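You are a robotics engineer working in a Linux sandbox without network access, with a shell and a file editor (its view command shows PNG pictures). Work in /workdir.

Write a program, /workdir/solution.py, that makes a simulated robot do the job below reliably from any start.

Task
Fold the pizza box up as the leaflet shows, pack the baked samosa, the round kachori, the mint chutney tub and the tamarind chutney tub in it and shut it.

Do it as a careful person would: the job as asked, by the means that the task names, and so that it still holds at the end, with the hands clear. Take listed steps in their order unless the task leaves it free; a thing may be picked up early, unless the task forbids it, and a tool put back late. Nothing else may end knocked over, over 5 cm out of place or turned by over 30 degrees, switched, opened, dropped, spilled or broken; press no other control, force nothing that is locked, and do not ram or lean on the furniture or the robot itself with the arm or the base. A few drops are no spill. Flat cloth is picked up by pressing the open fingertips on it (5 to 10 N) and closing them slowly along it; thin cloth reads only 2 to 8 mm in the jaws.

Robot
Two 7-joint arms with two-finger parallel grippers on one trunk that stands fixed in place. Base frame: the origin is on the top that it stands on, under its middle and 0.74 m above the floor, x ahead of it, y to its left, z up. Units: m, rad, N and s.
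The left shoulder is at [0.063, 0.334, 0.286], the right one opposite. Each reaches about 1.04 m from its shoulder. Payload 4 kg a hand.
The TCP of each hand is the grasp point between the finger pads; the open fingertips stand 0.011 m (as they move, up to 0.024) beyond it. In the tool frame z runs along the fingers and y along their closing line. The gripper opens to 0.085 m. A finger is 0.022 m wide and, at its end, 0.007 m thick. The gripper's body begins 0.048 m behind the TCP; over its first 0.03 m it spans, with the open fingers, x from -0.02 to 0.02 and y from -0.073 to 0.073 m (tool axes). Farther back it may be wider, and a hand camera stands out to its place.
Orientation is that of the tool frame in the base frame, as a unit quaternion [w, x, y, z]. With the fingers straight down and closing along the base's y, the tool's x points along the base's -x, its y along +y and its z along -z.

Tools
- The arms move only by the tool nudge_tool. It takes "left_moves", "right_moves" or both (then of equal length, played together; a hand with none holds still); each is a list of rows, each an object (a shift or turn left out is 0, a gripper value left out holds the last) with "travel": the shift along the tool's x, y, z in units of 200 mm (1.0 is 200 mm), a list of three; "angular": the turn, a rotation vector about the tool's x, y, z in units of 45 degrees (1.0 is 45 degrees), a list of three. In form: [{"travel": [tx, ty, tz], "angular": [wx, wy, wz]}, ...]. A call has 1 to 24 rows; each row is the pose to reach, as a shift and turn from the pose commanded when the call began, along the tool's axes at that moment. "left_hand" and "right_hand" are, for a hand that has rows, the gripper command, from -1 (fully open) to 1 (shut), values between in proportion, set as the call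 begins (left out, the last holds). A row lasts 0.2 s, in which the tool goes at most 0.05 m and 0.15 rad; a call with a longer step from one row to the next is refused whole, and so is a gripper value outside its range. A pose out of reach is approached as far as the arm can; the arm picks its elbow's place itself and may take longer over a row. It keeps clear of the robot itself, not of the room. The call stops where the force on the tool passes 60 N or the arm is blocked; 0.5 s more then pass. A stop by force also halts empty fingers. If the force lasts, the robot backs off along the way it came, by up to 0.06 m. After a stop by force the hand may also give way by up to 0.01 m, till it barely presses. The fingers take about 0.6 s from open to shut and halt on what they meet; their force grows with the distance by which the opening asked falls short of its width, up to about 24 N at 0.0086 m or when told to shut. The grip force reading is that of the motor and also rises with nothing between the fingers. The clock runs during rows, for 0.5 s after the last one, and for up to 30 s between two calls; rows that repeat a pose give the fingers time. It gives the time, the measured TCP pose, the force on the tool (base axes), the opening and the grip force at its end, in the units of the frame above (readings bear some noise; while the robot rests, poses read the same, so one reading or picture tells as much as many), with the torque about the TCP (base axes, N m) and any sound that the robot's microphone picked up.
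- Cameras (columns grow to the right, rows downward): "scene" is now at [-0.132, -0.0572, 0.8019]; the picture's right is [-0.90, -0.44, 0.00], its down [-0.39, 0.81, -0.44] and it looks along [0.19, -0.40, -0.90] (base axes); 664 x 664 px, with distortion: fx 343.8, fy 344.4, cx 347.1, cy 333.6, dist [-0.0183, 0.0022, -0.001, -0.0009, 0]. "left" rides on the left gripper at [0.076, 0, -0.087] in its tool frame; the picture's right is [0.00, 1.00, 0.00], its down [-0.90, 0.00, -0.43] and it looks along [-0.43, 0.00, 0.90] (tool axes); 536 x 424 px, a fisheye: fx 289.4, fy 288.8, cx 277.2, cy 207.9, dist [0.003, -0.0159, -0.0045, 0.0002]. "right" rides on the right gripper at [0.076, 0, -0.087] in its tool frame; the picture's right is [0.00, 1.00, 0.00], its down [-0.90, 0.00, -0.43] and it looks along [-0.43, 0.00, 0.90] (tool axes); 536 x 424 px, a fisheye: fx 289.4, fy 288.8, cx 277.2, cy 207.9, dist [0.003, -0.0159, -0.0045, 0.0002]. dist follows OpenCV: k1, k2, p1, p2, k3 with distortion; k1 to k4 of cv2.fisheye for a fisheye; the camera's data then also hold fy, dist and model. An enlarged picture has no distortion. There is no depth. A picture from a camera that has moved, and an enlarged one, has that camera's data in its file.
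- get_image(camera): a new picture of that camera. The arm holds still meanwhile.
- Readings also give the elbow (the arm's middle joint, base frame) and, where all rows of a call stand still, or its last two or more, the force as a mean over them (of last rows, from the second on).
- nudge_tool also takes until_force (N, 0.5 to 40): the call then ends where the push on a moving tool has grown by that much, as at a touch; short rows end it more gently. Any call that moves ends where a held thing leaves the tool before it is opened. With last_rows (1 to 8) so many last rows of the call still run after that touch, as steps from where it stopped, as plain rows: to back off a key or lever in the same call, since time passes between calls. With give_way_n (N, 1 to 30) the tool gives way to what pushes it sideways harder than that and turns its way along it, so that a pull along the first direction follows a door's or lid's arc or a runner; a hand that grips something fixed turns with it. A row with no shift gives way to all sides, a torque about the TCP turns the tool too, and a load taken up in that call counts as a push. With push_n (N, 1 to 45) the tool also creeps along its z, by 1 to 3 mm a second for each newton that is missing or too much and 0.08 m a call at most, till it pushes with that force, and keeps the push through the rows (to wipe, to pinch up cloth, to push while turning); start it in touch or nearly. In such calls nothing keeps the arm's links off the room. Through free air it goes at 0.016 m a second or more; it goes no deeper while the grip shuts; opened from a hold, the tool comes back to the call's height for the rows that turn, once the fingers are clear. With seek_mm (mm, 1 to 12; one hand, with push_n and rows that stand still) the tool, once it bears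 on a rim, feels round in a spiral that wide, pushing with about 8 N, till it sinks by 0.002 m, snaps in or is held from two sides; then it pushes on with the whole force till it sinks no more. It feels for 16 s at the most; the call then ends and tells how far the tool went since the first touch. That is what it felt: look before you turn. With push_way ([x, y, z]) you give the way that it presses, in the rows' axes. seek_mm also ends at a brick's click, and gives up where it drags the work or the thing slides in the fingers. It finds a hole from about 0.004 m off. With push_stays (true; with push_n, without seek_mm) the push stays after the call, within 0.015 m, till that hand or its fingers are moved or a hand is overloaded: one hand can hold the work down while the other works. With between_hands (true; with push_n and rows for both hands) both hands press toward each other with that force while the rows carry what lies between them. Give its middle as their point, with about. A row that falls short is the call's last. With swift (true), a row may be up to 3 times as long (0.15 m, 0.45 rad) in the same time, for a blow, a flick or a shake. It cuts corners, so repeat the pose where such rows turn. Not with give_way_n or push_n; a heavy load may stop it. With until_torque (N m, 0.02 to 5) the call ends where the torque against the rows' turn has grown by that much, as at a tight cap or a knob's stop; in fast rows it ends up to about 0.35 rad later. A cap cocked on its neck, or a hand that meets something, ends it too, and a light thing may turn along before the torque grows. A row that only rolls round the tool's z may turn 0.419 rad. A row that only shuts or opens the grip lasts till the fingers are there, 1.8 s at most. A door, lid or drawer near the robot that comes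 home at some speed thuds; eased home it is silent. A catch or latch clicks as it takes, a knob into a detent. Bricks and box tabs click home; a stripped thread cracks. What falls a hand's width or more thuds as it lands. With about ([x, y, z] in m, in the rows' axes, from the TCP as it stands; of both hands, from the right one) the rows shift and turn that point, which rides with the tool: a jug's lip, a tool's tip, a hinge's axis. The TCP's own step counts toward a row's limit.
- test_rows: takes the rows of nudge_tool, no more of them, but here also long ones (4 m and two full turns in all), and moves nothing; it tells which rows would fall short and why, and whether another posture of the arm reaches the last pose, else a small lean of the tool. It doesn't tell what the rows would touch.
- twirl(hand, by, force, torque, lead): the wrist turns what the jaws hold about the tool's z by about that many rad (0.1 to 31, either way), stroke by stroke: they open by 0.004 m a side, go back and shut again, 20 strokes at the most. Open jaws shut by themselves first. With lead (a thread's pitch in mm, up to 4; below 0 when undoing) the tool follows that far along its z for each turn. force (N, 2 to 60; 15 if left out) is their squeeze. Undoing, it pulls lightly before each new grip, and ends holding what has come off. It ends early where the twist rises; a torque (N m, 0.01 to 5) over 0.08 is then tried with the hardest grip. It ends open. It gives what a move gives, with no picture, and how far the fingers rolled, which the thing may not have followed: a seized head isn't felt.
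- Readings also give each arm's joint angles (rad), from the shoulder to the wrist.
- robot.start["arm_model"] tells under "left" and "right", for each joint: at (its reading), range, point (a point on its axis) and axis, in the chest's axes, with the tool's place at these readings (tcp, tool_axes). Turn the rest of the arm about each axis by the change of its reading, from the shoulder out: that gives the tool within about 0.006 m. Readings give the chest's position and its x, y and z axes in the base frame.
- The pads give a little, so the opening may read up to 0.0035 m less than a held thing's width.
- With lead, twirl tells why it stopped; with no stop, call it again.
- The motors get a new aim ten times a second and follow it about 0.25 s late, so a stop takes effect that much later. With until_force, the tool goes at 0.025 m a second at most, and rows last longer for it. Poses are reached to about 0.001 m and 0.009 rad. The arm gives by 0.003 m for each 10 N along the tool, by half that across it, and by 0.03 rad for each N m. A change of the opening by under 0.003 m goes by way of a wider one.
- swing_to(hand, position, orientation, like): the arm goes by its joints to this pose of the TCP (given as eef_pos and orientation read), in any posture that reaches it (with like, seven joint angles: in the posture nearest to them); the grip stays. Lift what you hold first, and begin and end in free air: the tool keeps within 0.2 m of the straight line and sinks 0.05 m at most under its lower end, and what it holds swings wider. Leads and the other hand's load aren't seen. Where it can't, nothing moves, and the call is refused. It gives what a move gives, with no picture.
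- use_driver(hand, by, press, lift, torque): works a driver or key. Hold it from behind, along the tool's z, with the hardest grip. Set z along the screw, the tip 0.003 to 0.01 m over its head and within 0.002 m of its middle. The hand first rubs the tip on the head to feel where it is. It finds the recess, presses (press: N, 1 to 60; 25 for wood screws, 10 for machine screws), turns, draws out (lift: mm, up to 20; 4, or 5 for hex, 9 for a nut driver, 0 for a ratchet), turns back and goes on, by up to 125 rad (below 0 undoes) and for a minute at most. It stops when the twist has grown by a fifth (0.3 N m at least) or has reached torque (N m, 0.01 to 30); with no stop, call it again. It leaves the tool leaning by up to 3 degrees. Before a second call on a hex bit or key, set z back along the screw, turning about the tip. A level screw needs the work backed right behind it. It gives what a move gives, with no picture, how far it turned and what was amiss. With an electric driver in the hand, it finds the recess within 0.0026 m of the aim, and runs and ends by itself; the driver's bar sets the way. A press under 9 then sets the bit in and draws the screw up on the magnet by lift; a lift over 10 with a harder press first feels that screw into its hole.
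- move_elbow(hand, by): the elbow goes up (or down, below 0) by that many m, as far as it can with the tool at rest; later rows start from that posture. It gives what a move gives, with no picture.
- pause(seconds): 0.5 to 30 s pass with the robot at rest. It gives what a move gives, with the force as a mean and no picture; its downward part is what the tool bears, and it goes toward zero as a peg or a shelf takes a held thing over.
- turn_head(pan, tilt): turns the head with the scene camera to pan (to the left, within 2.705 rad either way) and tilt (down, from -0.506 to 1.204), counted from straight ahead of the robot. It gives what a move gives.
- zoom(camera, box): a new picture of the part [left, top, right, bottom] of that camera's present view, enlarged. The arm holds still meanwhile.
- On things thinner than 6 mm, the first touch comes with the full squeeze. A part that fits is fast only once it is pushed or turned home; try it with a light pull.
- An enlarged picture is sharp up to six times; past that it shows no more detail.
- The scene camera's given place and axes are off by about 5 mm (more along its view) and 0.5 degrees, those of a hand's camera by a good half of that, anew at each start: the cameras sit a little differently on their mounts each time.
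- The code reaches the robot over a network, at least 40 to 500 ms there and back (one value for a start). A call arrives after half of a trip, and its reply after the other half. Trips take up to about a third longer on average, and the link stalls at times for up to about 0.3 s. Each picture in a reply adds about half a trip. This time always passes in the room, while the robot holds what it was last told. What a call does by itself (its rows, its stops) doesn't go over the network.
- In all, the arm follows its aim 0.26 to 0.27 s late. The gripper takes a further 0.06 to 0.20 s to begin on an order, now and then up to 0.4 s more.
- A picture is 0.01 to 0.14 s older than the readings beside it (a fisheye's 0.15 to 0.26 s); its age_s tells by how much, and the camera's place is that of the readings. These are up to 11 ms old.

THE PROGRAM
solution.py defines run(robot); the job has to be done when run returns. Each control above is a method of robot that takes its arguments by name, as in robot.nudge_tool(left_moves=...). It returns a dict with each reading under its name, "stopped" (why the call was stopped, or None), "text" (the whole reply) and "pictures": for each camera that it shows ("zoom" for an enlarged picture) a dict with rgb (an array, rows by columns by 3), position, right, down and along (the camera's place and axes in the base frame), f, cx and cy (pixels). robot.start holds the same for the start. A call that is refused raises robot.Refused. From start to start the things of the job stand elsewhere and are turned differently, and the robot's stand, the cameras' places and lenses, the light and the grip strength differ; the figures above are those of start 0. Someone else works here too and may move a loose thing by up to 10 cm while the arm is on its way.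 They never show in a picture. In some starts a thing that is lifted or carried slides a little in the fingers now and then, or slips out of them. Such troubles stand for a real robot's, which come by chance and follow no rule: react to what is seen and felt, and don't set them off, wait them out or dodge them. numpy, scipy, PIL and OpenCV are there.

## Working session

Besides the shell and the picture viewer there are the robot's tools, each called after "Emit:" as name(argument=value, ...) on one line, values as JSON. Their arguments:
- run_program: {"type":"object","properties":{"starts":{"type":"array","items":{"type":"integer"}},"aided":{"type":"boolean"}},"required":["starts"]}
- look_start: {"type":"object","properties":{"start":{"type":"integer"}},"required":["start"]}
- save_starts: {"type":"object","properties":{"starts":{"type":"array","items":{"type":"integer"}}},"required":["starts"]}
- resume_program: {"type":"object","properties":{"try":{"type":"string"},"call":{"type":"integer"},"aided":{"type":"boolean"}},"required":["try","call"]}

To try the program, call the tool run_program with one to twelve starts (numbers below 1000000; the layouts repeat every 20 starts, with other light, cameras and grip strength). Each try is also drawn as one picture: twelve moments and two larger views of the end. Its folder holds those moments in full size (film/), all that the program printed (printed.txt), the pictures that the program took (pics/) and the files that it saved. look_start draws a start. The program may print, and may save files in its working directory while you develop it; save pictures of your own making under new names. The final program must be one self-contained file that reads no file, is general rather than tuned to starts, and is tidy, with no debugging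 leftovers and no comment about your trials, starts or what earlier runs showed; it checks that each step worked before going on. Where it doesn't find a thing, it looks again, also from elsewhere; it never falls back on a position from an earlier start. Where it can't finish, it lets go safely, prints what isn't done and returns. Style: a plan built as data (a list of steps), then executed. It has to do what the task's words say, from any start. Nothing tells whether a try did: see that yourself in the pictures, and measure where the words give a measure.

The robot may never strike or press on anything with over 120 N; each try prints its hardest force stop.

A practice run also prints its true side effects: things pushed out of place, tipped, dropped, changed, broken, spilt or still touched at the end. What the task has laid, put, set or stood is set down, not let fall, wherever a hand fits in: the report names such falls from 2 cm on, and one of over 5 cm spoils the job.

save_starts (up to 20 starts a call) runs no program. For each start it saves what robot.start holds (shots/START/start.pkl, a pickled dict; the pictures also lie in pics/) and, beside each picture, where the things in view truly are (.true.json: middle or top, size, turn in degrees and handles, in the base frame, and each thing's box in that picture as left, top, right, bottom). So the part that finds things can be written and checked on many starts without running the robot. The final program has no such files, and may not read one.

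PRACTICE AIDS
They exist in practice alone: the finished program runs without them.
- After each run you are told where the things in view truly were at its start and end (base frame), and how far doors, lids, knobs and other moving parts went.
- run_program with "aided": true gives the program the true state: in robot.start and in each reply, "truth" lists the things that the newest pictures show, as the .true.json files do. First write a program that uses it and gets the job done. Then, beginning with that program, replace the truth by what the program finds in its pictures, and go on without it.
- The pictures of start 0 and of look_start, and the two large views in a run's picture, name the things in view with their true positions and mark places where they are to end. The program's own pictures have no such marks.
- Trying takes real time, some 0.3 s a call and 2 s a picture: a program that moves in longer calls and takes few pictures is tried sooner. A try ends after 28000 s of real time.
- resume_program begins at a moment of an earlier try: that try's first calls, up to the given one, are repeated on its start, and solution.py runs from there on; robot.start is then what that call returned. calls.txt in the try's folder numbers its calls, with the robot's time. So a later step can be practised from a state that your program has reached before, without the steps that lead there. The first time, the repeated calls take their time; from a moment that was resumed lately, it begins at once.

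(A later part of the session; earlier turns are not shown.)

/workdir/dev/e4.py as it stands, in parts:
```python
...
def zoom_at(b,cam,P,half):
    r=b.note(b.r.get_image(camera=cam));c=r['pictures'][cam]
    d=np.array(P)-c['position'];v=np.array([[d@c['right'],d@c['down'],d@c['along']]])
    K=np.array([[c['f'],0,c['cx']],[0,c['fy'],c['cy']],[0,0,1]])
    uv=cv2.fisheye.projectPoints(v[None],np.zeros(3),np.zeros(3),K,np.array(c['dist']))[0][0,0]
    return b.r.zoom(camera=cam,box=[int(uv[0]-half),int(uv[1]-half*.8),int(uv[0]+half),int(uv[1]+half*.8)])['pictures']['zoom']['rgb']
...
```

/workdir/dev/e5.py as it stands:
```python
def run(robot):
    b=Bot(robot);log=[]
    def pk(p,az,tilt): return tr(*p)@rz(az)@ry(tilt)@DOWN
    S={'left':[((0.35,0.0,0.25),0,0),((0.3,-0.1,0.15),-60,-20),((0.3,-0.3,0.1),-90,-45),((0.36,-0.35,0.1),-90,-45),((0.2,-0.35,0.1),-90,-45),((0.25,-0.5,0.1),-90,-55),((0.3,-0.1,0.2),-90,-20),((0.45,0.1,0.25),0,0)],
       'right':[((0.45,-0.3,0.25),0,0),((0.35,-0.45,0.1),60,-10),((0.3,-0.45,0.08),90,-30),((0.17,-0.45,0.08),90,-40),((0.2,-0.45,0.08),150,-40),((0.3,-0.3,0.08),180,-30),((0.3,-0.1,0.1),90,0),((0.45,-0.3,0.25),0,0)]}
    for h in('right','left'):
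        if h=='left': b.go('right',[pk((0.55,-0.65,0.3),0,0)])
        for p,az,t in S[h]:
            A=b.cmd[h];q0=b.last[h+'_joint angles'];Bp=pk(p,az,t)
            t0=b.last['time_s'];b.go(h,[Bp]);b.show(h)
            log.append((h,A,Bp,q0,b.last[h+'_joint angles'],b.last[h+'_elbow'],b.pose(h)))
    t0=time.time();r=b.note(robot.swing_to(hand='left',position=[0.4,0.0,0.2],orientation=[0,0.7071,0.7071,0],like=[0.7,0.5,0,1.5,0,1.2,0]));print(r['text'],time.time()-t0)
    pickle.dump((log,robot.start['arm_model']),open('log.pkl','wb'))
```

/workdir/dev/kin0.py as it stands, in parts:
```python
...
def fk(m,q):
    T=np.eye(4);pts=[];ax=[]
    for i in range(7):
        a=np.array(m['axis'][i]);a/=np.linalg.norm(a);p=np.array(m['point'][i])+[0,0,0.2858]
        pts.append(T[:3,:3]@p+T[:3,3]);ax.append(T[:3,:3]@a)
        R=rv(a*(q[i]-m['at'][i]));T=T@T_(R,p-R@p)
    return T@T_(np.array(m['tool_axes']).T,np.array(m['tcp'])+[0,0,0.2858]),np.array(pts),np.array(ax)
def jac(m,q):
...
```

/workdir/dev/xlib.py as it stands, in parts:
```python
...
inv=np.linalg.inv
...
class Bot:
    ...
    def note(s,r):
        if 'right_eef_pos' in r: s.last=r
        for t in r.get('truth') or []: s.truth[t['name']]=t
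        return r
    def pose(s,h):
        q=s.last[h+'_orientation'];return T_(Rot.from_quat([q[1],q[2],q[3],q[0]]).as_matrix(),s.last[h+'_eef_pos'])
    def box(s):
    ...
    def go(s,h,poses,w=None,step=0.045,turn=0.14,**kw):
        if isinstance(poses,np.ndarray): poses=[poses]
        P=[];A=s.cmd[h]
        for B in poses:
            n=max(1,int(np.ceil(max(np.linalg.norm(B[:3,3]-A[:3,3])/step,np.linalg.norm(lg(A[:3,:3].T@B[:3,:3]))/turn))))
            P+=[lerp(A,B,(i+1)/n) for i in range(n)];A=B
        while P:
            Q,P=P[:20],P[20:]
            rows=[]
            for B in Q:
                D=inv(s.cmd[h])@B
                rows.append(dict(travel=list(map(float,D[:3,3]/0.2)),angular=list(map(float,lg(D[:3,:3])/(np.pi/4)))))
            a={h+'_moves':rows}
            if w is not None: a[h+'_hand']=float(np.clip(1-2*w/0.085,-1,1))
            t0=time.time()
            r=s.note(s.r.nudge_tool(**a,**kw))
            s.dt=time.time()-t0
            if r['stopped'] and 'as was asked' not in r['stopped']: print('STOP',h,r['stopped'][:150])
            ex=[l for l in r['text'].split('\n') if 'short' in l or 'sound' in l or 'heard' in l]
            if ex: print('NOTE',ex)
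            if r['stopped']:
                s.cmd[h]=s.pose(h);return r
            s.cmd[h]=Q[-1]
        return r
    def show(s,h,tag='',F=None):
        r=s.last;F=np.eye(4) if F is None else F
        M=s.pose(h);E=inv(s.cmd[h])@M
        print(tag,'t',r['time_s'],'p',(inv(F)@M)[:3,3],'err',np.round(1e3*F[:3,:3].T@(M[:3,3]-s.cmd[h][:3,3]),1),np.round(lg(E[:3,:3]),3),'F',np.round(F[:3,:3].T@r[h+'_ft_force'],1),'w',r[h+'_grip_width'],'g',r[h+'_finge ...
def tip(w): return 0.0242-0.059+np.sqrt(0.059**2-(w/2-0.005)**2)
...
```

```bash
cd /workdir
mkdir -p dev/src; cat > dev/src/00_head.py <<'E'
"""Fold a flat pizza box as its leaflet shows, pack four snacks in it and shut it.

Lengths are in metres, forces in newtons, and angles in degrees unless a name says otherwise.
"""
import itertools
from collections import namedtuple

import cv2
import numpy as np
from numpy.linalg import inv, norm
from scipy import ndimage
from scipy.optimize import least_squares
from scipy.spatial import cKDTree
from scipy.spatial.transform import Rotation

HANDS = ("left", "right")
OTHER = {"left": "right", "right": "left"}


class Failed(Exception):
    """A step could not be done."""


# ---------------------------------------------------------------- poses

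def frame(rotation=np.eye(3), origin=(0, 0, 0)):
    pose = np.eye(4)
    pose[:3, :3], pose[:3, 3] = rotation, origin
    return pose


def shift(x=0.0, y=0.0, z=0.0):
    return frame(origin=(x, y, z))


def sin(angle):
    return np.sin(np.radians(angle))


def cos(angle):
    return np.cos(np.radians(angle))


def rx(a):
    return frame([[1, 0, 0], [0, cos(a), -sin(a)], [0, sin(a), cos(a)]])


def ry(a):
    return frame([[cos(a), 0, sin(a)], [0, 1, 0], [-sin(a), 0, cos(a)]])


def rz(a):
    return frame([[cos(a), -sin(a), 0], [sin(a), cos(a), 0], [0, 0, 1]])


def turn_of(vector):
    return Rotation.from_rotvec(vector).as_matrix()


def vector_of(rotation):
    return Rotation.from_matrix(rotation).as_rotvec()


def place(pose, points):
    return np.asarray(points, float) @ pose[:3, :3].T + pose[:3, 3]


def heading(pose):
    return np.degrees(np.arctan2(pose[1, 0], pose[0, 0]))


def wrap(angle):
    return (angle + 180) % 360 - 180


def unit(vectors):
    return vectors / np.maximum(norm(vectors, axis=-1, keepdims=True), 1e-9)


DOWN = frame(np.diag([-1.0, 1.0, -1.0]))


def lean_and_yaw(pose):
    """Split a tool's orientation into its lean off the vertical (a rotation vector) and its yaw."""
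    along = pose[:3, 2]
    lean = unit(np.cross([0, 0, -1.0], along)) * np.arccos(np.clip(-along[2], -1, 1))
    return lean, heading(turn_of(-lean) @ pose[:3, :3] @ DOWN[:3, :3])


def line(start, goal, stride=0.046, turns=0):
    """Poses from start (left out) to goal, a row apart; turns adds whole turns of yaw."""
    (lean0, yaw0), (lean1, yaw1) = lean_and_yaw(start), lean_and_yaw(goal)
    spin = wrap(yaw1 - yaw0) + 360 * turns
    travel = goal[:3, 3] - start[:3, 3]
    count = int(np.ceil(max(norm(travel) / stride, (norm(lean1 - lean0) + abs(np.radians(spin))) / 0.14, 0.5)))
    return [frame(turn_of(lean0 + s * (lean1 - lean0)), start[:3, 3] + s * travel) @ rz(yaw0 + s * spin) @ DOWN
            for s in np.arange(1, count + 1) / count]


def through(start, poses, stride=0.046):
    rows = [start]
    for pose in poses:
        rows += line(rows[-1], pose, stride)
    return rows[1:]


def raised(pose, by):
    return shift(z=by) @ pose


E
cat > dev/src/10_arm.py <<'E'
# ---------------------------------------------------------------- the arms

OPEN = 0.085                     # widest opening of the jaws
PAD_HALF, PAD_THICK = 0.011, 0.0075
STIFFNESS = 2100.0               # N/m with which a fingertip resists being pushed off its aim
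TRUNK = np.array([(-0.03 - 0.07 * z, 0, z, 0.055) for z in np.arange(0.03, 0.9, 0.05)])


def tip_length(width):
    """How far the fingertips stand beyond the TCP at this opening."""
    return np.sqrt(0.059 ** 2 - (width / 2 - 0.005) ** 2) - 0.0348


def hand_balls(width):
    """The hand as balls (x, y, z, radius) in the tool frame. The first four are the pads."""
    tip, half = tip_length(width), width / 2
    pairs = [(0, half + 0.004, tip - 0.011, 0.010), (0, half + 0.007, tip - 0.028, 0.012),
             (0, half + 0.008, tip - 0.050, 0.017), (0, half + 0.026, tip - 0.052, 0.015),
             (0, 0.045 + half / 2.6, tip - 0.076, 0.016), (0, 0.020, -0.068, 0.023),
             (0, 0.050, -0.085, 0.018), (0.045, 0.025, -0.165, 0.030)]
    singles = [(0, 0, -0.100, 0.040), (0.076, 0, -0.095, 0.021), (0.050, 0, -0.115, 0.020),
               (0, 0, -0.135, 0.041), (0, 0, -0.175, 0.043), (0, 0, -0.22, 0.045), (0, 0, -0.265, 0.050)]
    return np.array([(x, s * y, z, r) for x, y, z, r in pairs for s in (1, -1)] + singles)


def gaps(balls, others):
    """Least gap between every set of balls (n, a, 4) and every other one (m, b, 4), as (n, m)."""
    a, b = balls.reshape(-1, 4).astype(np.float32), others.reshape(-1, 4).astype(np.float32)
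    square = (a[:, :3] ** 2).sum(1)[:, None] + (b[:, :3] ** 2).sum(1) - 2 * a[:, :3] @ b[:, :3].T
    gap = np.sqrt(np.maximum(square, 0)) - a[:, 3:] - b[:, 3]
    return gap.reshape(len(balls), -1, len(b)).min(1).reshape(len(balls), len(others), -1).min(2)


class Arm:
    """Kinematics and bulk of one arm. All methods work on whole arrays of postures or poses."""

    def __init__(self, model, chest):
        self.at, self.limits = np.array(model["at"]), np.array(model["range"])
        self.points = place(chest, model["point"])
        self.axes = unit(np.array(model["axis"]) @ chest[:3, :3].T)
        self.tool = chest @ frame(np.array(model["tool_axes"]).T, model["tcp"])
        self.shoulder = np.r_[self.points[0, :2], self.points[1, 2]]
        self.upper, self.fore = norm(self.points[3] - self.points[1]), norm(self.points[5] - self.points[3])
        self.hand = norm(self.tool[:3, 3] - self.points[5])
        self.stub = np.array([np.r_[self.shoulder - (0, 0, drop), radius]
                              for drop, radius in ((0, 0.062), (0.05, 0.052), (0.09, 0.05))])

    def forward(self, joints):
        """Tool poses, joint points and joint axes for postures (n, 7)."""
        pose = np.tile(np.eye(4), (len(joints), 1, 1))
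        points, axes = np.empty((2, len(joints), 7, 3))
        for i, (point, axis) in enumerate(zip(self.points, self.axes)):
            points[:, i], axes[:, i] = pose[:, :3, :3] @ point + pose[:, :3, 3], pose[:, :3, :3] @ axis
            cross, angle = np.cross(np.eye(3), axis), (joints[:, i] - self.at[i])[:, None, None]
            step = np.tile(np.eye(4), (len(joints), 1, 1))
            step[:, :3, :3] += np.sin(angle) * cross + (1 - np.cos(angle)) * cross @ cross
            step[:, :3, 3] = point - step[:, :3, :3] @ point
            pose = pose @ step
        return pose @ self.tool, points, axes

    def follow(self, joints, paths):
        """Predict the least joint motion along paths (n, k, 4, 4): postures, elbows and the misses."""
        joints = np.tile(joints, (len(paths), 1))
        postures, elbows, misses = [], [], []
        for goal in paths.swapaxes(0, 1):
            for last in (False, False, False, True):
                pose, points, axes = self.forward(joints)
                error = np.c_[goal[:, :3, 3] - pose[:, :3, 3],
                              np.cross(pose[:, :3, :3], goal[:, :3, :3], axis=1).sum(2) / 2]
                if not last:
                    columns = np.concatenate([np.cross(axes, pose[:, None, :3, 3] - points), axes], 2)
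                    gain = np.linalg.solve(columns.swapaxes(1, 2) @ columns + 1e-4 * np.eye(6), error[..., None])
                    joints = np.clip(joints + np.clip((columns @ gain)[..., 0], -0.25, 0.25), *self.limits.T)
            postures.append(joints)
            elbows.append(points[:, 3])
            misses.append(norm(error * (1, 1, 1, 0.2, 0.2, 0.2), axis=1))
        return np.stack(postures, 1), np.stack(elbows, 1), np.stack(misses, 1)

    def elbow_up(self, poses):
        """The highest elbow for each tool pose, and how much reach is to spare there."""
        reach = poses[..., :3, 3] - self.hand * poses[..., :3, 2] - self.shoulder
        length, along = norm(reach, axis=-1, keepdims=True), unit(reach)
        foot = np.clip((length ** 2 + self.upper ** 2 - self.fore ** 2) / (2 * length), -self.upper, self.upper)
        elbow = foot * along + np.sqrt(self.upper ** 2 - foot ** 2) * unit((0, 0, 1) - along * along[..., 2:])
        nearest = np.sqrt(self.upper ** 2 + self.fore ** 2 + 2 * self.upper * self.fore * np.cos(self.limits[3, 1]))
        bend = np.arccos(np.clip((unit(reach - elbow) * poses[..., :3, 2]).sum(-1), -1, 1))
        spare = np.minimum.reduce([length[..., 0] - nearest, self.upper + self.fore - 0.01 - length[..., 0],
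                                   0.1 * (self.limits[5, 1] - bend), norm(reach[..., :2], axis=-1) - 0.15])
        return self.shoulder + elbow, spare

    def balls(self, poses, elbows, width):
        """The hand, forearm and upper arm as balls (..., b, 4)."""
        hand = hand_balls(width)
        wrists = poses[..., :3, 3] - self.hand * poses[..., :3, 2]
        centres = [hand[:, :3] @ poses[..., :3, :3].swapaxes(-1, -2) + poses[..., None, :3, 3]]
        for start, end, count in ((wrists, elbows, 6), (elbows, self.shoulder, 7)):
            centres.append(start[..., None, :] + (np.arange(count) / count)[:, None] * (end - start)[..., None, :])
        centres = np.concatenate(centres, -2)
        radii = np.r_[hand[:, 3], 0.055, 0.048, 0.045, 0.045, 0.048, 0.055, 0.062, 0.055, [0.05] * 5]
        return np.concatenate([centres, np.broadcast_to(radii[:, None], centres.shape[:-1] + (1,))], -1)


class Rig:
    """The robot behind poses in the base frame. It keeps track of where each hand was told to be."""

    def __init__(self, robot):
        self.robot, self.reading = robot, robot.start
        chest = frame(np.array(robot.start["chest axes"]).T, robot.start["chest position"])
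        self.arms = {hand: Arm(robot.start["arm_model"][hand], chest) for hand in HANDS}
        self.aim = {hand: self.pose(hand) for hand in HANDS}
        self.width = {hand: OPEN for hand in HANDS}
        self.heard = ""

    def pose(self, hand):
        w, x, y, z = self.reading[hand + "_orientation"]
        return frame(Rotation.from_quat([x, y, z, w]).as_matrix(), self.reading[hand + "_eef_pos"])

    def force(self, hand):
        return np.array(self.reading[hand + "_ft_force"])

    def opening(self, hand):
        return self.reading[hand + "_grip_width"]

    def joints(self, hand):
        return np.array(self.reading[hand + "_joint angles"])

    def balls(self, hand):
        elbow = self.arms[hand].forward(self.joints(hand)[None])[1][0, 3]
        return self.arms[hand].balls(self.pose(hand), elbow, self.width[hand])

    def call(self, tool, **arguments):
        self.reading = getattr(self.robot, tool)(**arguments)
        self.heard += "".join(text for text in self.reading["text"].splitlines() if "click" in text)
        return self.reading["stopped"]

    def move(self, hand, poses, width=None, stride=0.046, **options):
        """Go through the poses; returns why the hand stopped early, or None."""
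        rows = through(self.aim[hand], poses, stride)
        if width is not None:
            self.width[hand] = width
            options[hand + "_hand"] = float(np.clip(1 - 2 * width / OPEN, -1, 1))
        for part in np.array_split(np.array(rows), (len(rows) + 23) // 24):
            steps = inv(self.aim[hand]) @ part
            options[hand + "_moves"] = [
                dict(travel=(step[:3, 3] / 0.2).tolist(), angular=(vector_of(step[:3, :3]) / (np.pi / 4)).tolist())
                for step in steps]
            stopped = self.call("nudge_tool", **options)
            options.pop(hand + "_hand", None)
            here = self.pose(hand)
            if stopped and "row's line" in stopped:
                fine = np.array(through(self.aim[hand], part, 0.0002))
                self.aim[hand] = fine[np.argmin(norm(fine[:, :3, 3] - here[:3, 3], axis=1))]
            elif stopped or "out of reach" in self.reading["text"]:
                self.aim[hand] = here
                stopped = stopped or "out of reach"
            else:
                self.aim[hand] = part[-1]
            if stopped:
                return stopped
        return None

    def go(self, hand, poses, width=None, stride=0.046):
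        """A move that has to arrive."""
        stopped = self.move(hand, poses, width, stride)
        if stopped:
            raise Failed(f"the {hand} hand did not arrive: {stopped}")

    def touch(self, hand, goal, force):
        """Feel towards the goal; tells whether something was met."""
        stopped = self.move(hand, [goal], stride=0.005, until_force=force)
        if stopped and "as was asked" not in stopped:
            raise Failed(f"the {hand} hand did not arrive: {stopped}")
        return bool(stopped)

    def picture(self, camera):
        return self.robot.get_image(camera=camera)["pictures"][camera]


E
python3 - <<'E'
import pickle,json,numpy as np,cv2
# top-down rectification of start pictures to measure the blank and the counter
def project(c,P):
    d=P-c['position'];v=np.stack([d@c['right'],d@c['down'],d@c['along']],-1)
    if c.get('model')=='fisheye':
        r=np.hypot(v[...,0],v[...,1]);t=np.arctan2(r,v[...,2]);k=c['dist'];td=t*(1+k[0]*t**2+k[1]*t**4+k[2]*t**6+k[3]*t**8);x=v[...,0]*td/r;y=v[...,1]*td/r
    else:
        x=v[...,0]/v[...,2];y=v[...,1]/v[...,2]
        if 'dist' in c:
            k=c['dist'];r2=x*x+y*y;s=1+k[0]*r2+k[1]*r2*r2;x,y=x*s+2*k[2]*x*y+k[3]*(r2+2*x*x),y*s+k[2]*(r2+2*y*y)+2*k[3]*x*y
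    return np.stack([c['f']*x+c['cx'],c.get('fy',c['f'])*y+c['cy']],-1).astype(np.float32)
out=[]
for i in (0,1,3,6,11,18):
    c=pickle.load(open(f'/workdir/shots/{i}/start.pkl','rb'))['pictures']['scene']
    X,Y=np.meshgrid(np.arange(0.8,-0.4,-0.0025),np.arange(0.8,-1.2,-0.0025),indexing='ij')
    uv=project(c,np.stack([X,Y,0*X],-1));im=cv2.remap(c['rgb'],uv[...,0],uv[...,1],cv2.INTER_LINEAR)
    for x in np.arange(-0.2,0.8,0.2):
        for y in np.arange(-1,0.8,0.2): cv2.circle(im,(int((0.8-y)/0.0025),int((0.8-x)/0.0025)),4 if abs(x)+abs(y)<1e-6 else 1,(255,255,0),-1)
    cv2.putText(im,str(i),(10,30),0,1,(255,255,0),2);out.append(im)
cv2.imwrite('/workdir/my/a.png',np.vstack([np.hstack(out[k:k+2]) for k in (0,2,4)])[...,::-1])
E
```

```text
(no output)
```

View /workdir/my/a.png

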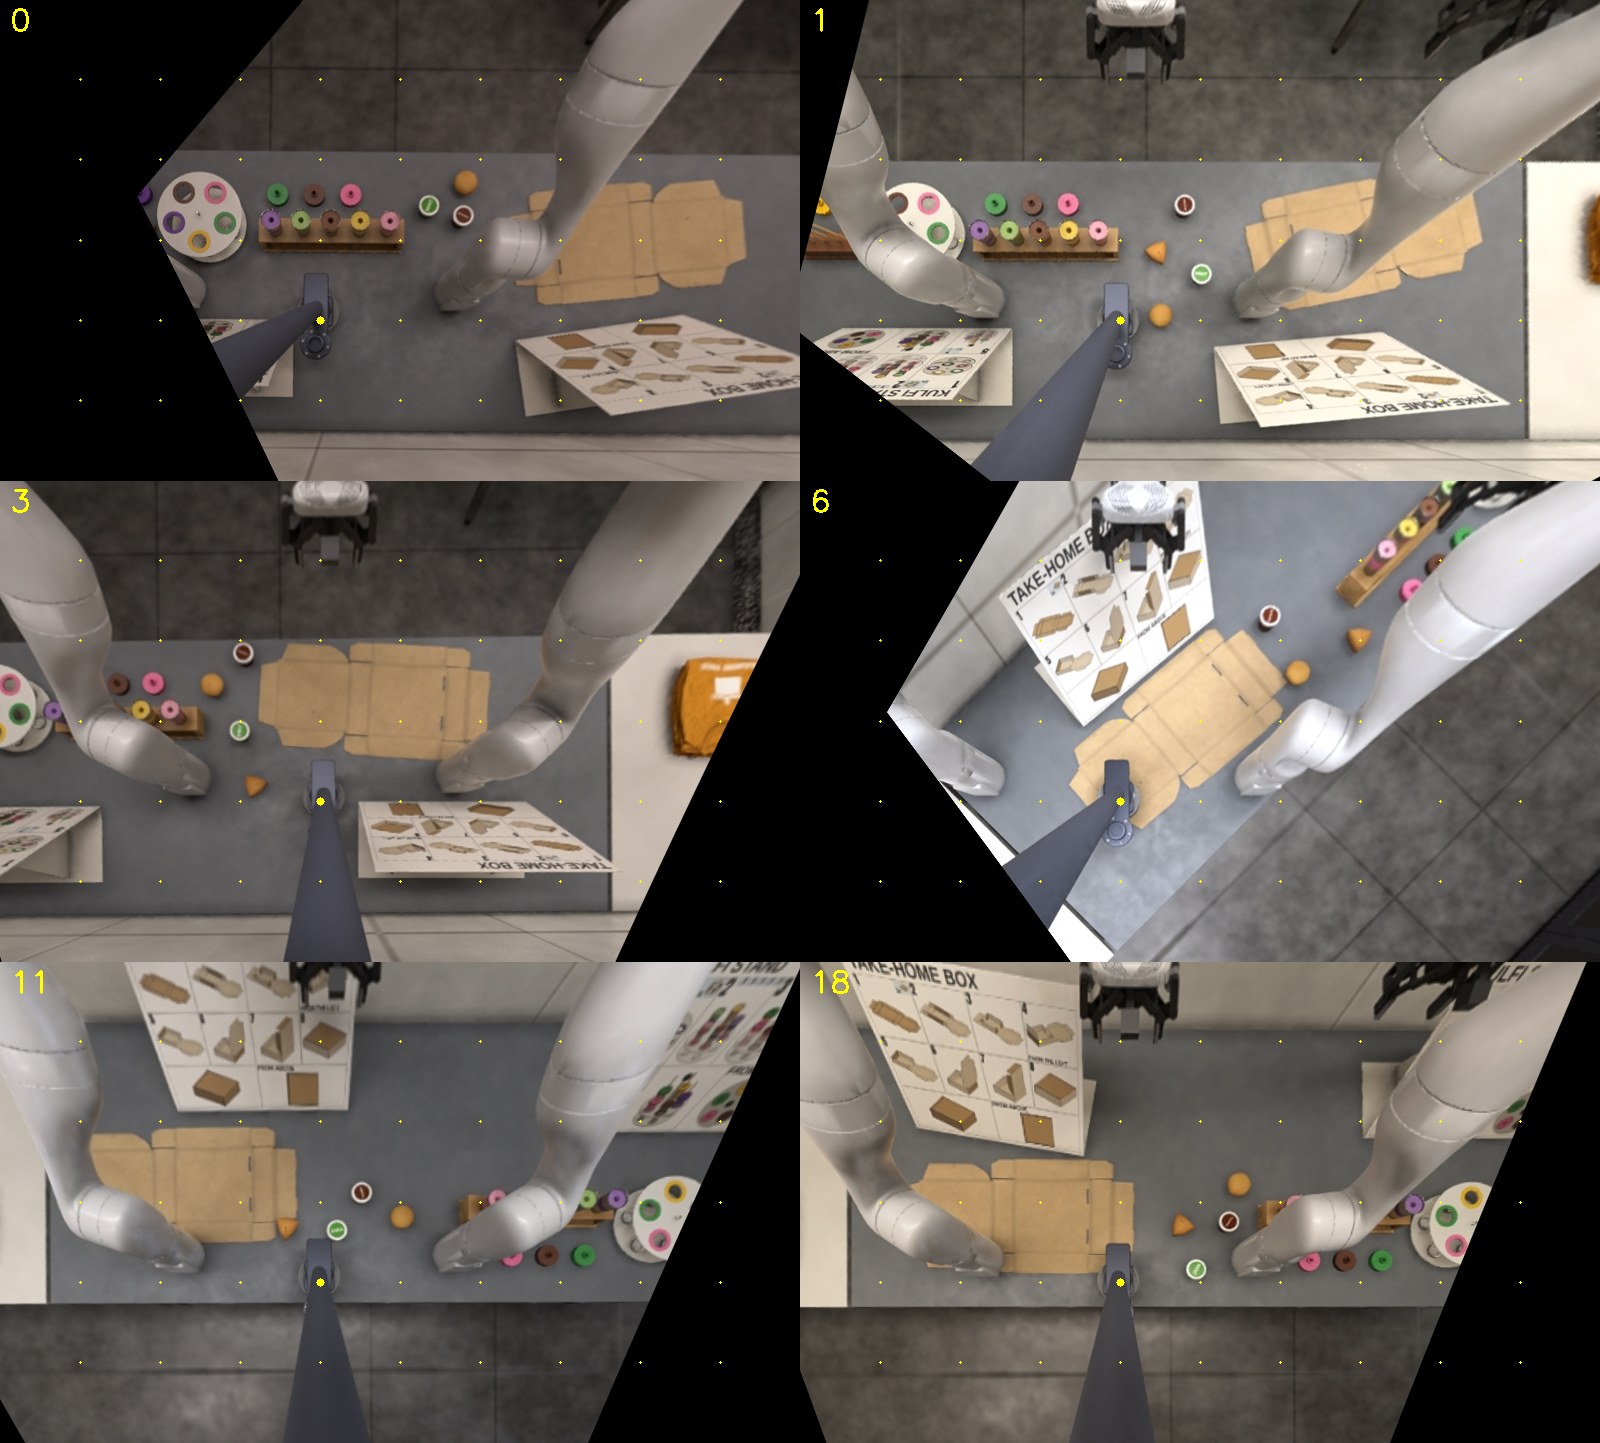

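```bash
cd /workdir && ls . dev dev/src runs && cat dev/src/00_head.py dev/src/10_arm.py
```

```text
.:
dev
my
pics
runs
shots
solution.py
start0

dev:
e1.py
e2.py
e3.py
e4.py
e5.py
kin0.py
mont.py
src
xlib.py

dev/src:
00_head.py
10_arm.py

runs:
002_start11
003_start0
004_start0
005_start0
006_start0
007_start0
008_start7
009_start7
010_start7
011_start7
012_start7
013_start7
014_start7
015_start0
"""Fold a flat pizza box as its leaflet shows, pack four snacks in it and shut it.

Lengths are in metres, forces in newtons, and angles in degrees unless a name says otherwise.
"""
import itertools
from collections import namedtuple

import cv2
import numpy as np
from numpy.linalg import inv, norm
from scipy import ndimage
from scipy.optimize import least_squares
from scipy.spatial import cKDTree
from scipy.spatial.transform import Rotation

HANDS = ("left", "right")
OTHER = {"left": "right", "right": "left"}


class Failed(Exception):
    """A step could not be done."""


# ---------------------------------------------------------------- poses

def frame(rotation=np.eye(3), origin=(0, 0, 0)):
    pose = np.eye(4)
    pose[:3, :3], pose[:3, 3] = rotation, origin
    return pose


def shift(x=0.0, y=0.0, z=0.0):
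    return frame(origin=(x, y, z))


def sin(angle):
    return np.sin(np.radians(angle))


def cos(angle):
    return np.cos(np.radians(angle))


def rx(a):
    return frame([[1, 0, 0], [0, cos(a), -sin(a)], [0, sin(a), cos(a)]])


def ry(a):
    return frame([[cos(a), 0, sin(a)], [0, 1, 0], [-sin(a), 0, cos(a)]])


def rz(a):
    return frame([[cos(a), -sin(a), 0], [sin(a), cos(a), 0], [0, 0, 1]])


def turn_of(vector):
    return Rotation.from_rotvec(vector).as_matrix()


def vector_of(rotation):
    return Rotation.from_matrix(rotation).as_rotvec()


def place(pose, points):
    return np.asarray(points, float) @ pose[:3, :3].T + pose[:3, 3]


def heading(pose):
    return np.degrees(np.arctan2(pose[1, 0], pose[0, 0]))


def wrap(angle):
    return (angle + 180) % 360 - 180


def unit(vectors):
    return vectors / np.maximum(norm(vectors, axis=-1, keepdims=True), 1e-9)


DOWN = frame(np.diag([-1.0, 1.0, -1.0]))


def lean_and_yaw(pose):
    """Split a tool's orientation into its lean off the vertical (a rotation vector) and its yaw."""
    along = pose[:3, 2]
    lean = unit(np.cross([0, 0, -1.0], along)) * np.arccos(np.clip(-along[2], -1, 1))
    return lean, heading(turn_of(-lean) @ pose[:3, :3] @ DOWN[:3, :3])


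def line(start, goal, stride=0.046, turns=0):
    """Poses from start (left out) to goal, a row apart; turns adds whole turns of yaw."""
    (lean0, yaw0), (lean1, yaw1) = lean_and_yaw(start), lean_and_yaw(goal)
    spin = wrap(yaw1 - yaw0) + 360 * turns
    travel = goal[:3, 3] - start[:3, 3]
    count = int(np.ceil(max(norm(travel) / stride, (norm(lean1 - lean0) + abs(np.radians(spin))) / 0.14, 0.5)))
    return [frame(turn_of(lean0 + s * (lean1 - lean0)), start[:3, 3] + s * travel) @ rz(yaw0 + s * spin) @ DOWN
            for s in np.arange(1, count + 1) / count]


def through(start, poses, stride=0.046):
    rows = [start]
    for pose in poses:
        rows += line(rows[-1], pose, stride)
    return rows[1:]


def raised(pose, by):
    return shift(z=by) @ pose


# ---------------------------------------------------------------- the arms

OPEN = 0.085                     # widest opening of the jaws
PAD_HALF, PAD_THICK = 0.011, 0.0075
STIFFNESS = 2100.0               # N/m with which a fingertip resists being pushed off its aim
TRUNK = np.array([(-0.03 - 0.07 * z, 0, z, 0.055) for z in np.arange(0.03, 0.9, 0.05)])


def tip_length(width):
    """How far the fingertips stand beyond the TCP at this opening."""
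    return np.sqrt(0.059 ** 2 - (width / 2 - 0.005) ** 2) - 0.0348


def hand_balls(width):
    """The hand as balls (x, y, z, radius) in the tool frame. The first four are the pads."""
    tip, half = tip_length(width), width / 2
    pairs = [(0, half + 0.004, tip - 0.011, 0.010), (0, half + 0.007, tip - 0.028, 0.012),
             (0, half + 0.008, tip - 0.050, 0.017), (0, half + 0.026, tip - 0.052, 0.015),
             (0, 0.045 + half / 2.6, tip - 0.076, 0.016), (0, 0.020, -0.068, 0.023),
             (0, 0.050, -0.085, 0.018), (0.045, 0.025, -0.165, 0.030)]
    singles = [(0, 0, -0.100, 0.040), (0.076, 0, -0.095, 0.021), (0.050, 0, -0.115, 0.020),
               (0, 0, -0.135, 0.041), (0, 0, -0.175, 0.043), (0, 0, -0.22, 0.045), (0, 0, -0.265, 0.050)]
    return np.array([(x, s * y, z, r) for x, y, z, r in pairs for s in (1, -1)] + singles)


def gaps(balls, others):
    """Least gap between every set of balls (n, a, 4) and every other one (m, b, 4), as (n, m)."""
    a, b = balls.reshape(-1, 4).astype(np.float32), others.reshape(-1, 4).astype(np.float32)
    square = (a[:, :3] ** 2).sum(1)[:, None] + (b[:, :3] ** 2).sum(1) - 2 * a[:, :3] @ b[:, :3].T
    gap = np.sqrt(np.maximum(square, 0)) - a[:, 3:] - b[:, 3]
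    return gap.reshape(len(balls), -1, len(b)).min(1).reshape(len(balls), len(others), -1).min(2)


class Arm:
    """Kinematics and bulk of one arm. All methods work on whole arrays of postures or poses."""

    def __init__(self, model, chest):
        self.at, self.limits = np.array(model["at"]), np.array(model["range"])
        self.points = place(chest, model["point"])
        self.axes = unit(np.array(model["axis"]) @ chest[:3, :3].T)
        self.tool = chest @ frame(np.array(model["tool_axes"]).T, model["tcp"])
        self.shoulder = np.r_[self.points[0, :2], self.points[1, 2]]
        self.upper, self.fore = norm(self.points[3] - self.points[1]), norm(self.points[5] - self.points[3])
        self.hand = norm(self.tool[:3, 3] - self.points[5])
        self.stub = np.array([np.r_[self.shoulder - (0, 0, drop), radius]
                              for drop, radius in ((0, 0.062), (0.05, 0.052), (0.09, 0.05))])

    def forward(self, joints):
        """Tool poses, joint points and joint axes for postures (n, 7)."""
        pose = np.tile(np.eye(4), (len(joints), 1, 1))
        points, axes = np.empty((2, len(joints), 7, 3))
        for i, (point, axis) in enumerate(zip(self.points, self.axes)):
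            points[:, i], axes[:, i] = pose[:, :3, :3] @ point + pose[:, :3, 3], pose[:, :3, :3] @ axis
            cross, angle = np.cross(np.eye(3), axis), (joints[:, i] - self.at[i])[:, None, None]
            step = np.tile(np.eye(4), (len(joints), 1, 1))
            step[:, :3, :3] += np.sin(angle) * cross + (1 - np.cos(angle)) * cross @ cross
            step[:, :3, 3] = point - step[:, :3, :3] @ point
            pose = pose @ step
        return pose @ self.tool, points, axes

    def follow(self, joints, paths):
        """Predict the least joint motion along paths (n, k, 4, 4): postures, elbows and the misses."""
        joints = np.tile(joints, (len(paths), 1))
        postures, elbows, misses = [], [], []
        for goal in paths.swapaxes(0, 1):
            for last in (False, False, False, True):
                pose, points, axes = self.forward(joints)
                error = np.c_[goal[:, :3, 3] - pose[:, :3, 3],
                              np.cross(pose[:, :3, :3], goal[:, :3, :3], axis=1).sum(2) / 2]
                if not last:
                    columns = np.concatenate([np.cross(axes, pose[:, None, :3, 3] - points), axes], 2)
                    gain = np.linalg.solve(columns.swapaxes(1, 2) @ columns + 1e-4 * np.eye(6), error[..., None])
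                    joints = np.clip(joints + np.clip((columns @ gain)[..., 0], -0.25, 0.25), *self.limits.T)
            postures.append(joints)
            elbows.append(points[:, 3])
            misses.append(norm(error * (1, 1, 1, 0.2, 0.2, 0.2), axis=1))
        return np.stack(postures, 1), np.stack(elbows, 1), np.stack(misses, 1)

    def elbow_up(self, poses):
        """The highest elbow for each tool pose, and how much reach is to spare there."""
        reach = poses[..., :3, 3] - self.hand * poses[..., :3, 2] - self.shoulder
        length, along = norm(reach, axis=-1, keepdims=True), unit(reach)
        foot = np.clip((length ** 2 + self.upper ** 2 - self.fore ** 2) / (2 * length), -self.upper, self.upper)
        elbow = foot * along + np.sqrt(self.upper ** 2 - foot ** 2) * unit((0, 0, 1) - along * along[..., 2:])
        nearest = np.sqrt(self.upper ** 2 + self.fore ** 2 + 2 * self.upper * self.fore * np.cos(self.limits[3, 1]))
        bend = np.arccos(np.clip((unit(reach - elbow) * poses[..., :3, 2]).sum(-1), -1, 1))
        spare = np.minimum.reduce([length[..., 0] - nearest, self.upper + self.fore - 0.01 - length[..., 0],
                                   0.1 * (self.limits[5, 1] - bend), norm(reach[..., :2], axis=-1) - 0.15])
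        return self.shoulder + elbow, spare

    def balls(self, poses, elbows, width):
        """The hand, forearm and upper arm as balls (..., b, 4)."""
        hand = hand_balls(width)
        wrists = poses[..., :3, 3] - self.hand * poses[..., :3, 2]
        centres = [hand[:, :3] @ poses[..., :3, :3].swapaxes(-1, -2) + poses[..., None, :3, 3]]
        for start, end, count in ((wrists, elbows, 6), (elbows, self.shoulder, 7)):
            centres.append(start[..., None, :] + (np.arange(count) / count)[:, None] * (end - start)[..., None, :])
        centres = np.concatenate(centres, -2)
        radii = np.r_[hand[:, 3], 0.055, 0.048, 0.045, 0.045, 0.048, 0.055, 0.062, 0.055, [0.05] * 5]
        return np.concatenate([centres, np.broadcast_to(radii[:, None], centres.shape[:-1] + (1,))], -1)


class Rig:
    """The robot behind poses in the base frame. It keeps track of where each hand was told to be."""

    def __init__(self, robot):
        self.robot, self.reading = robot, robot.start
        chest = frame(np.array(robot.start["chest axes"]).T, robot.start["chest position"])
        self.arms = {hand: Arm(robot.start["arm_model"][hand], chest) for hand in HANDS}
        self.aim = {hand: self.pose(hand) for hand in HANDS}
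        self.width = {hand: OPEN for hand in HANDS}
        self.heard = ""

    def pose(self, hand):
        w, x, y, z = self.reading[hand + "_orientation"]
        return frame(Rotation.from_quat([x, y, z, w]).as_matrix(), self.reading[hand + "_eef_pos"])

    def force(self, hand):
        return np.array(self.reading[hand + "_ft_force"])

    def opening(self, hand):
        return self.reading[hand + "_grip_width"]

    def joints(self, hand):
        return np.array(self.reading[hand + "_joint angles"])

    def balls(self, hand):
        elbow = self.arms[hand].forward(self.joints(hand)[None])[1][0, 3]
        return self.arms[hand].balls(self.pose(hand), elbow, self.width[hand])

    def call(self, tool, **arguments):
        self.reading = getattr(self.robot, tool)(**arguments)
        self.heard += "".join(text for text in self.reading["text"].splitlines() if "click" in text)
        return self.reading["stopped"]

    def move(self, hand, poses, width=None, stride=0.046, **options):
        """Go through the poses; returns why the hand stopped early, or None."""
        rows = through(self.aim[hand], poses, stride)
        if width is not None:
            self.width[hand] = width
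            options[hand + "_hand"] = float(np.clip(1 - 2 * width / OPEN, -1, 1))
        for part in np.array_split(np.array(rows), (len(rows) + 23) // 24):
            steps = inv(self.aim[hand]) @ part
            options[hand + "_moves"] = [
                dict(travel=(step[:3, 3] / 0.2).tolist(), angular=(vector_of(step[:3, :3]) / (np.pi / 4)).tolist())
                for step in steps]
            stopped = self.call("nudge_tool", **options)
            options.pop(hand + "_hand", None)
            here = self.pose(hand)
            if stopped and "row's line" in stopped:
                fine = np.array(through(self.aim[hand], part, 0.0002))
                self.aim[hand] = fine[np.argmin(norm(fine[:, :3, 3] - here[:3, 3], axis=1))]
            elif stopped or "out of reach" in self.reading["text"]:
                self.aim[hand] = here
                stopped = stopped or "out of reach"
            else:
                self.aim[hand] = part[-1]
            if stopped:
                return stopped
        return None

    def go(self, hand, poses, width=None, stride=0.046):
        """A move that has to arrive."""
        stopped = self.move(hand, poses, width, stride)
        if stopped:
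            raise Failed(f"the {hand} hand did not arrive: {stopped}")

    def touch(self, hand, goal, force):
        """Feel towards the goal; tells whether something was met."""
        stopped = self.move(hand, [goal], stride=0.005, until_force=force)
        if stopped and "as was asked" not in stopped:
            raise Failed(f"the {hand} hand did not arrive: {stopped}")
        return bool(stopped)

    def picture(self, camera):
        return self.robot.get_image(camera=camera)["pictures"][camera]
```

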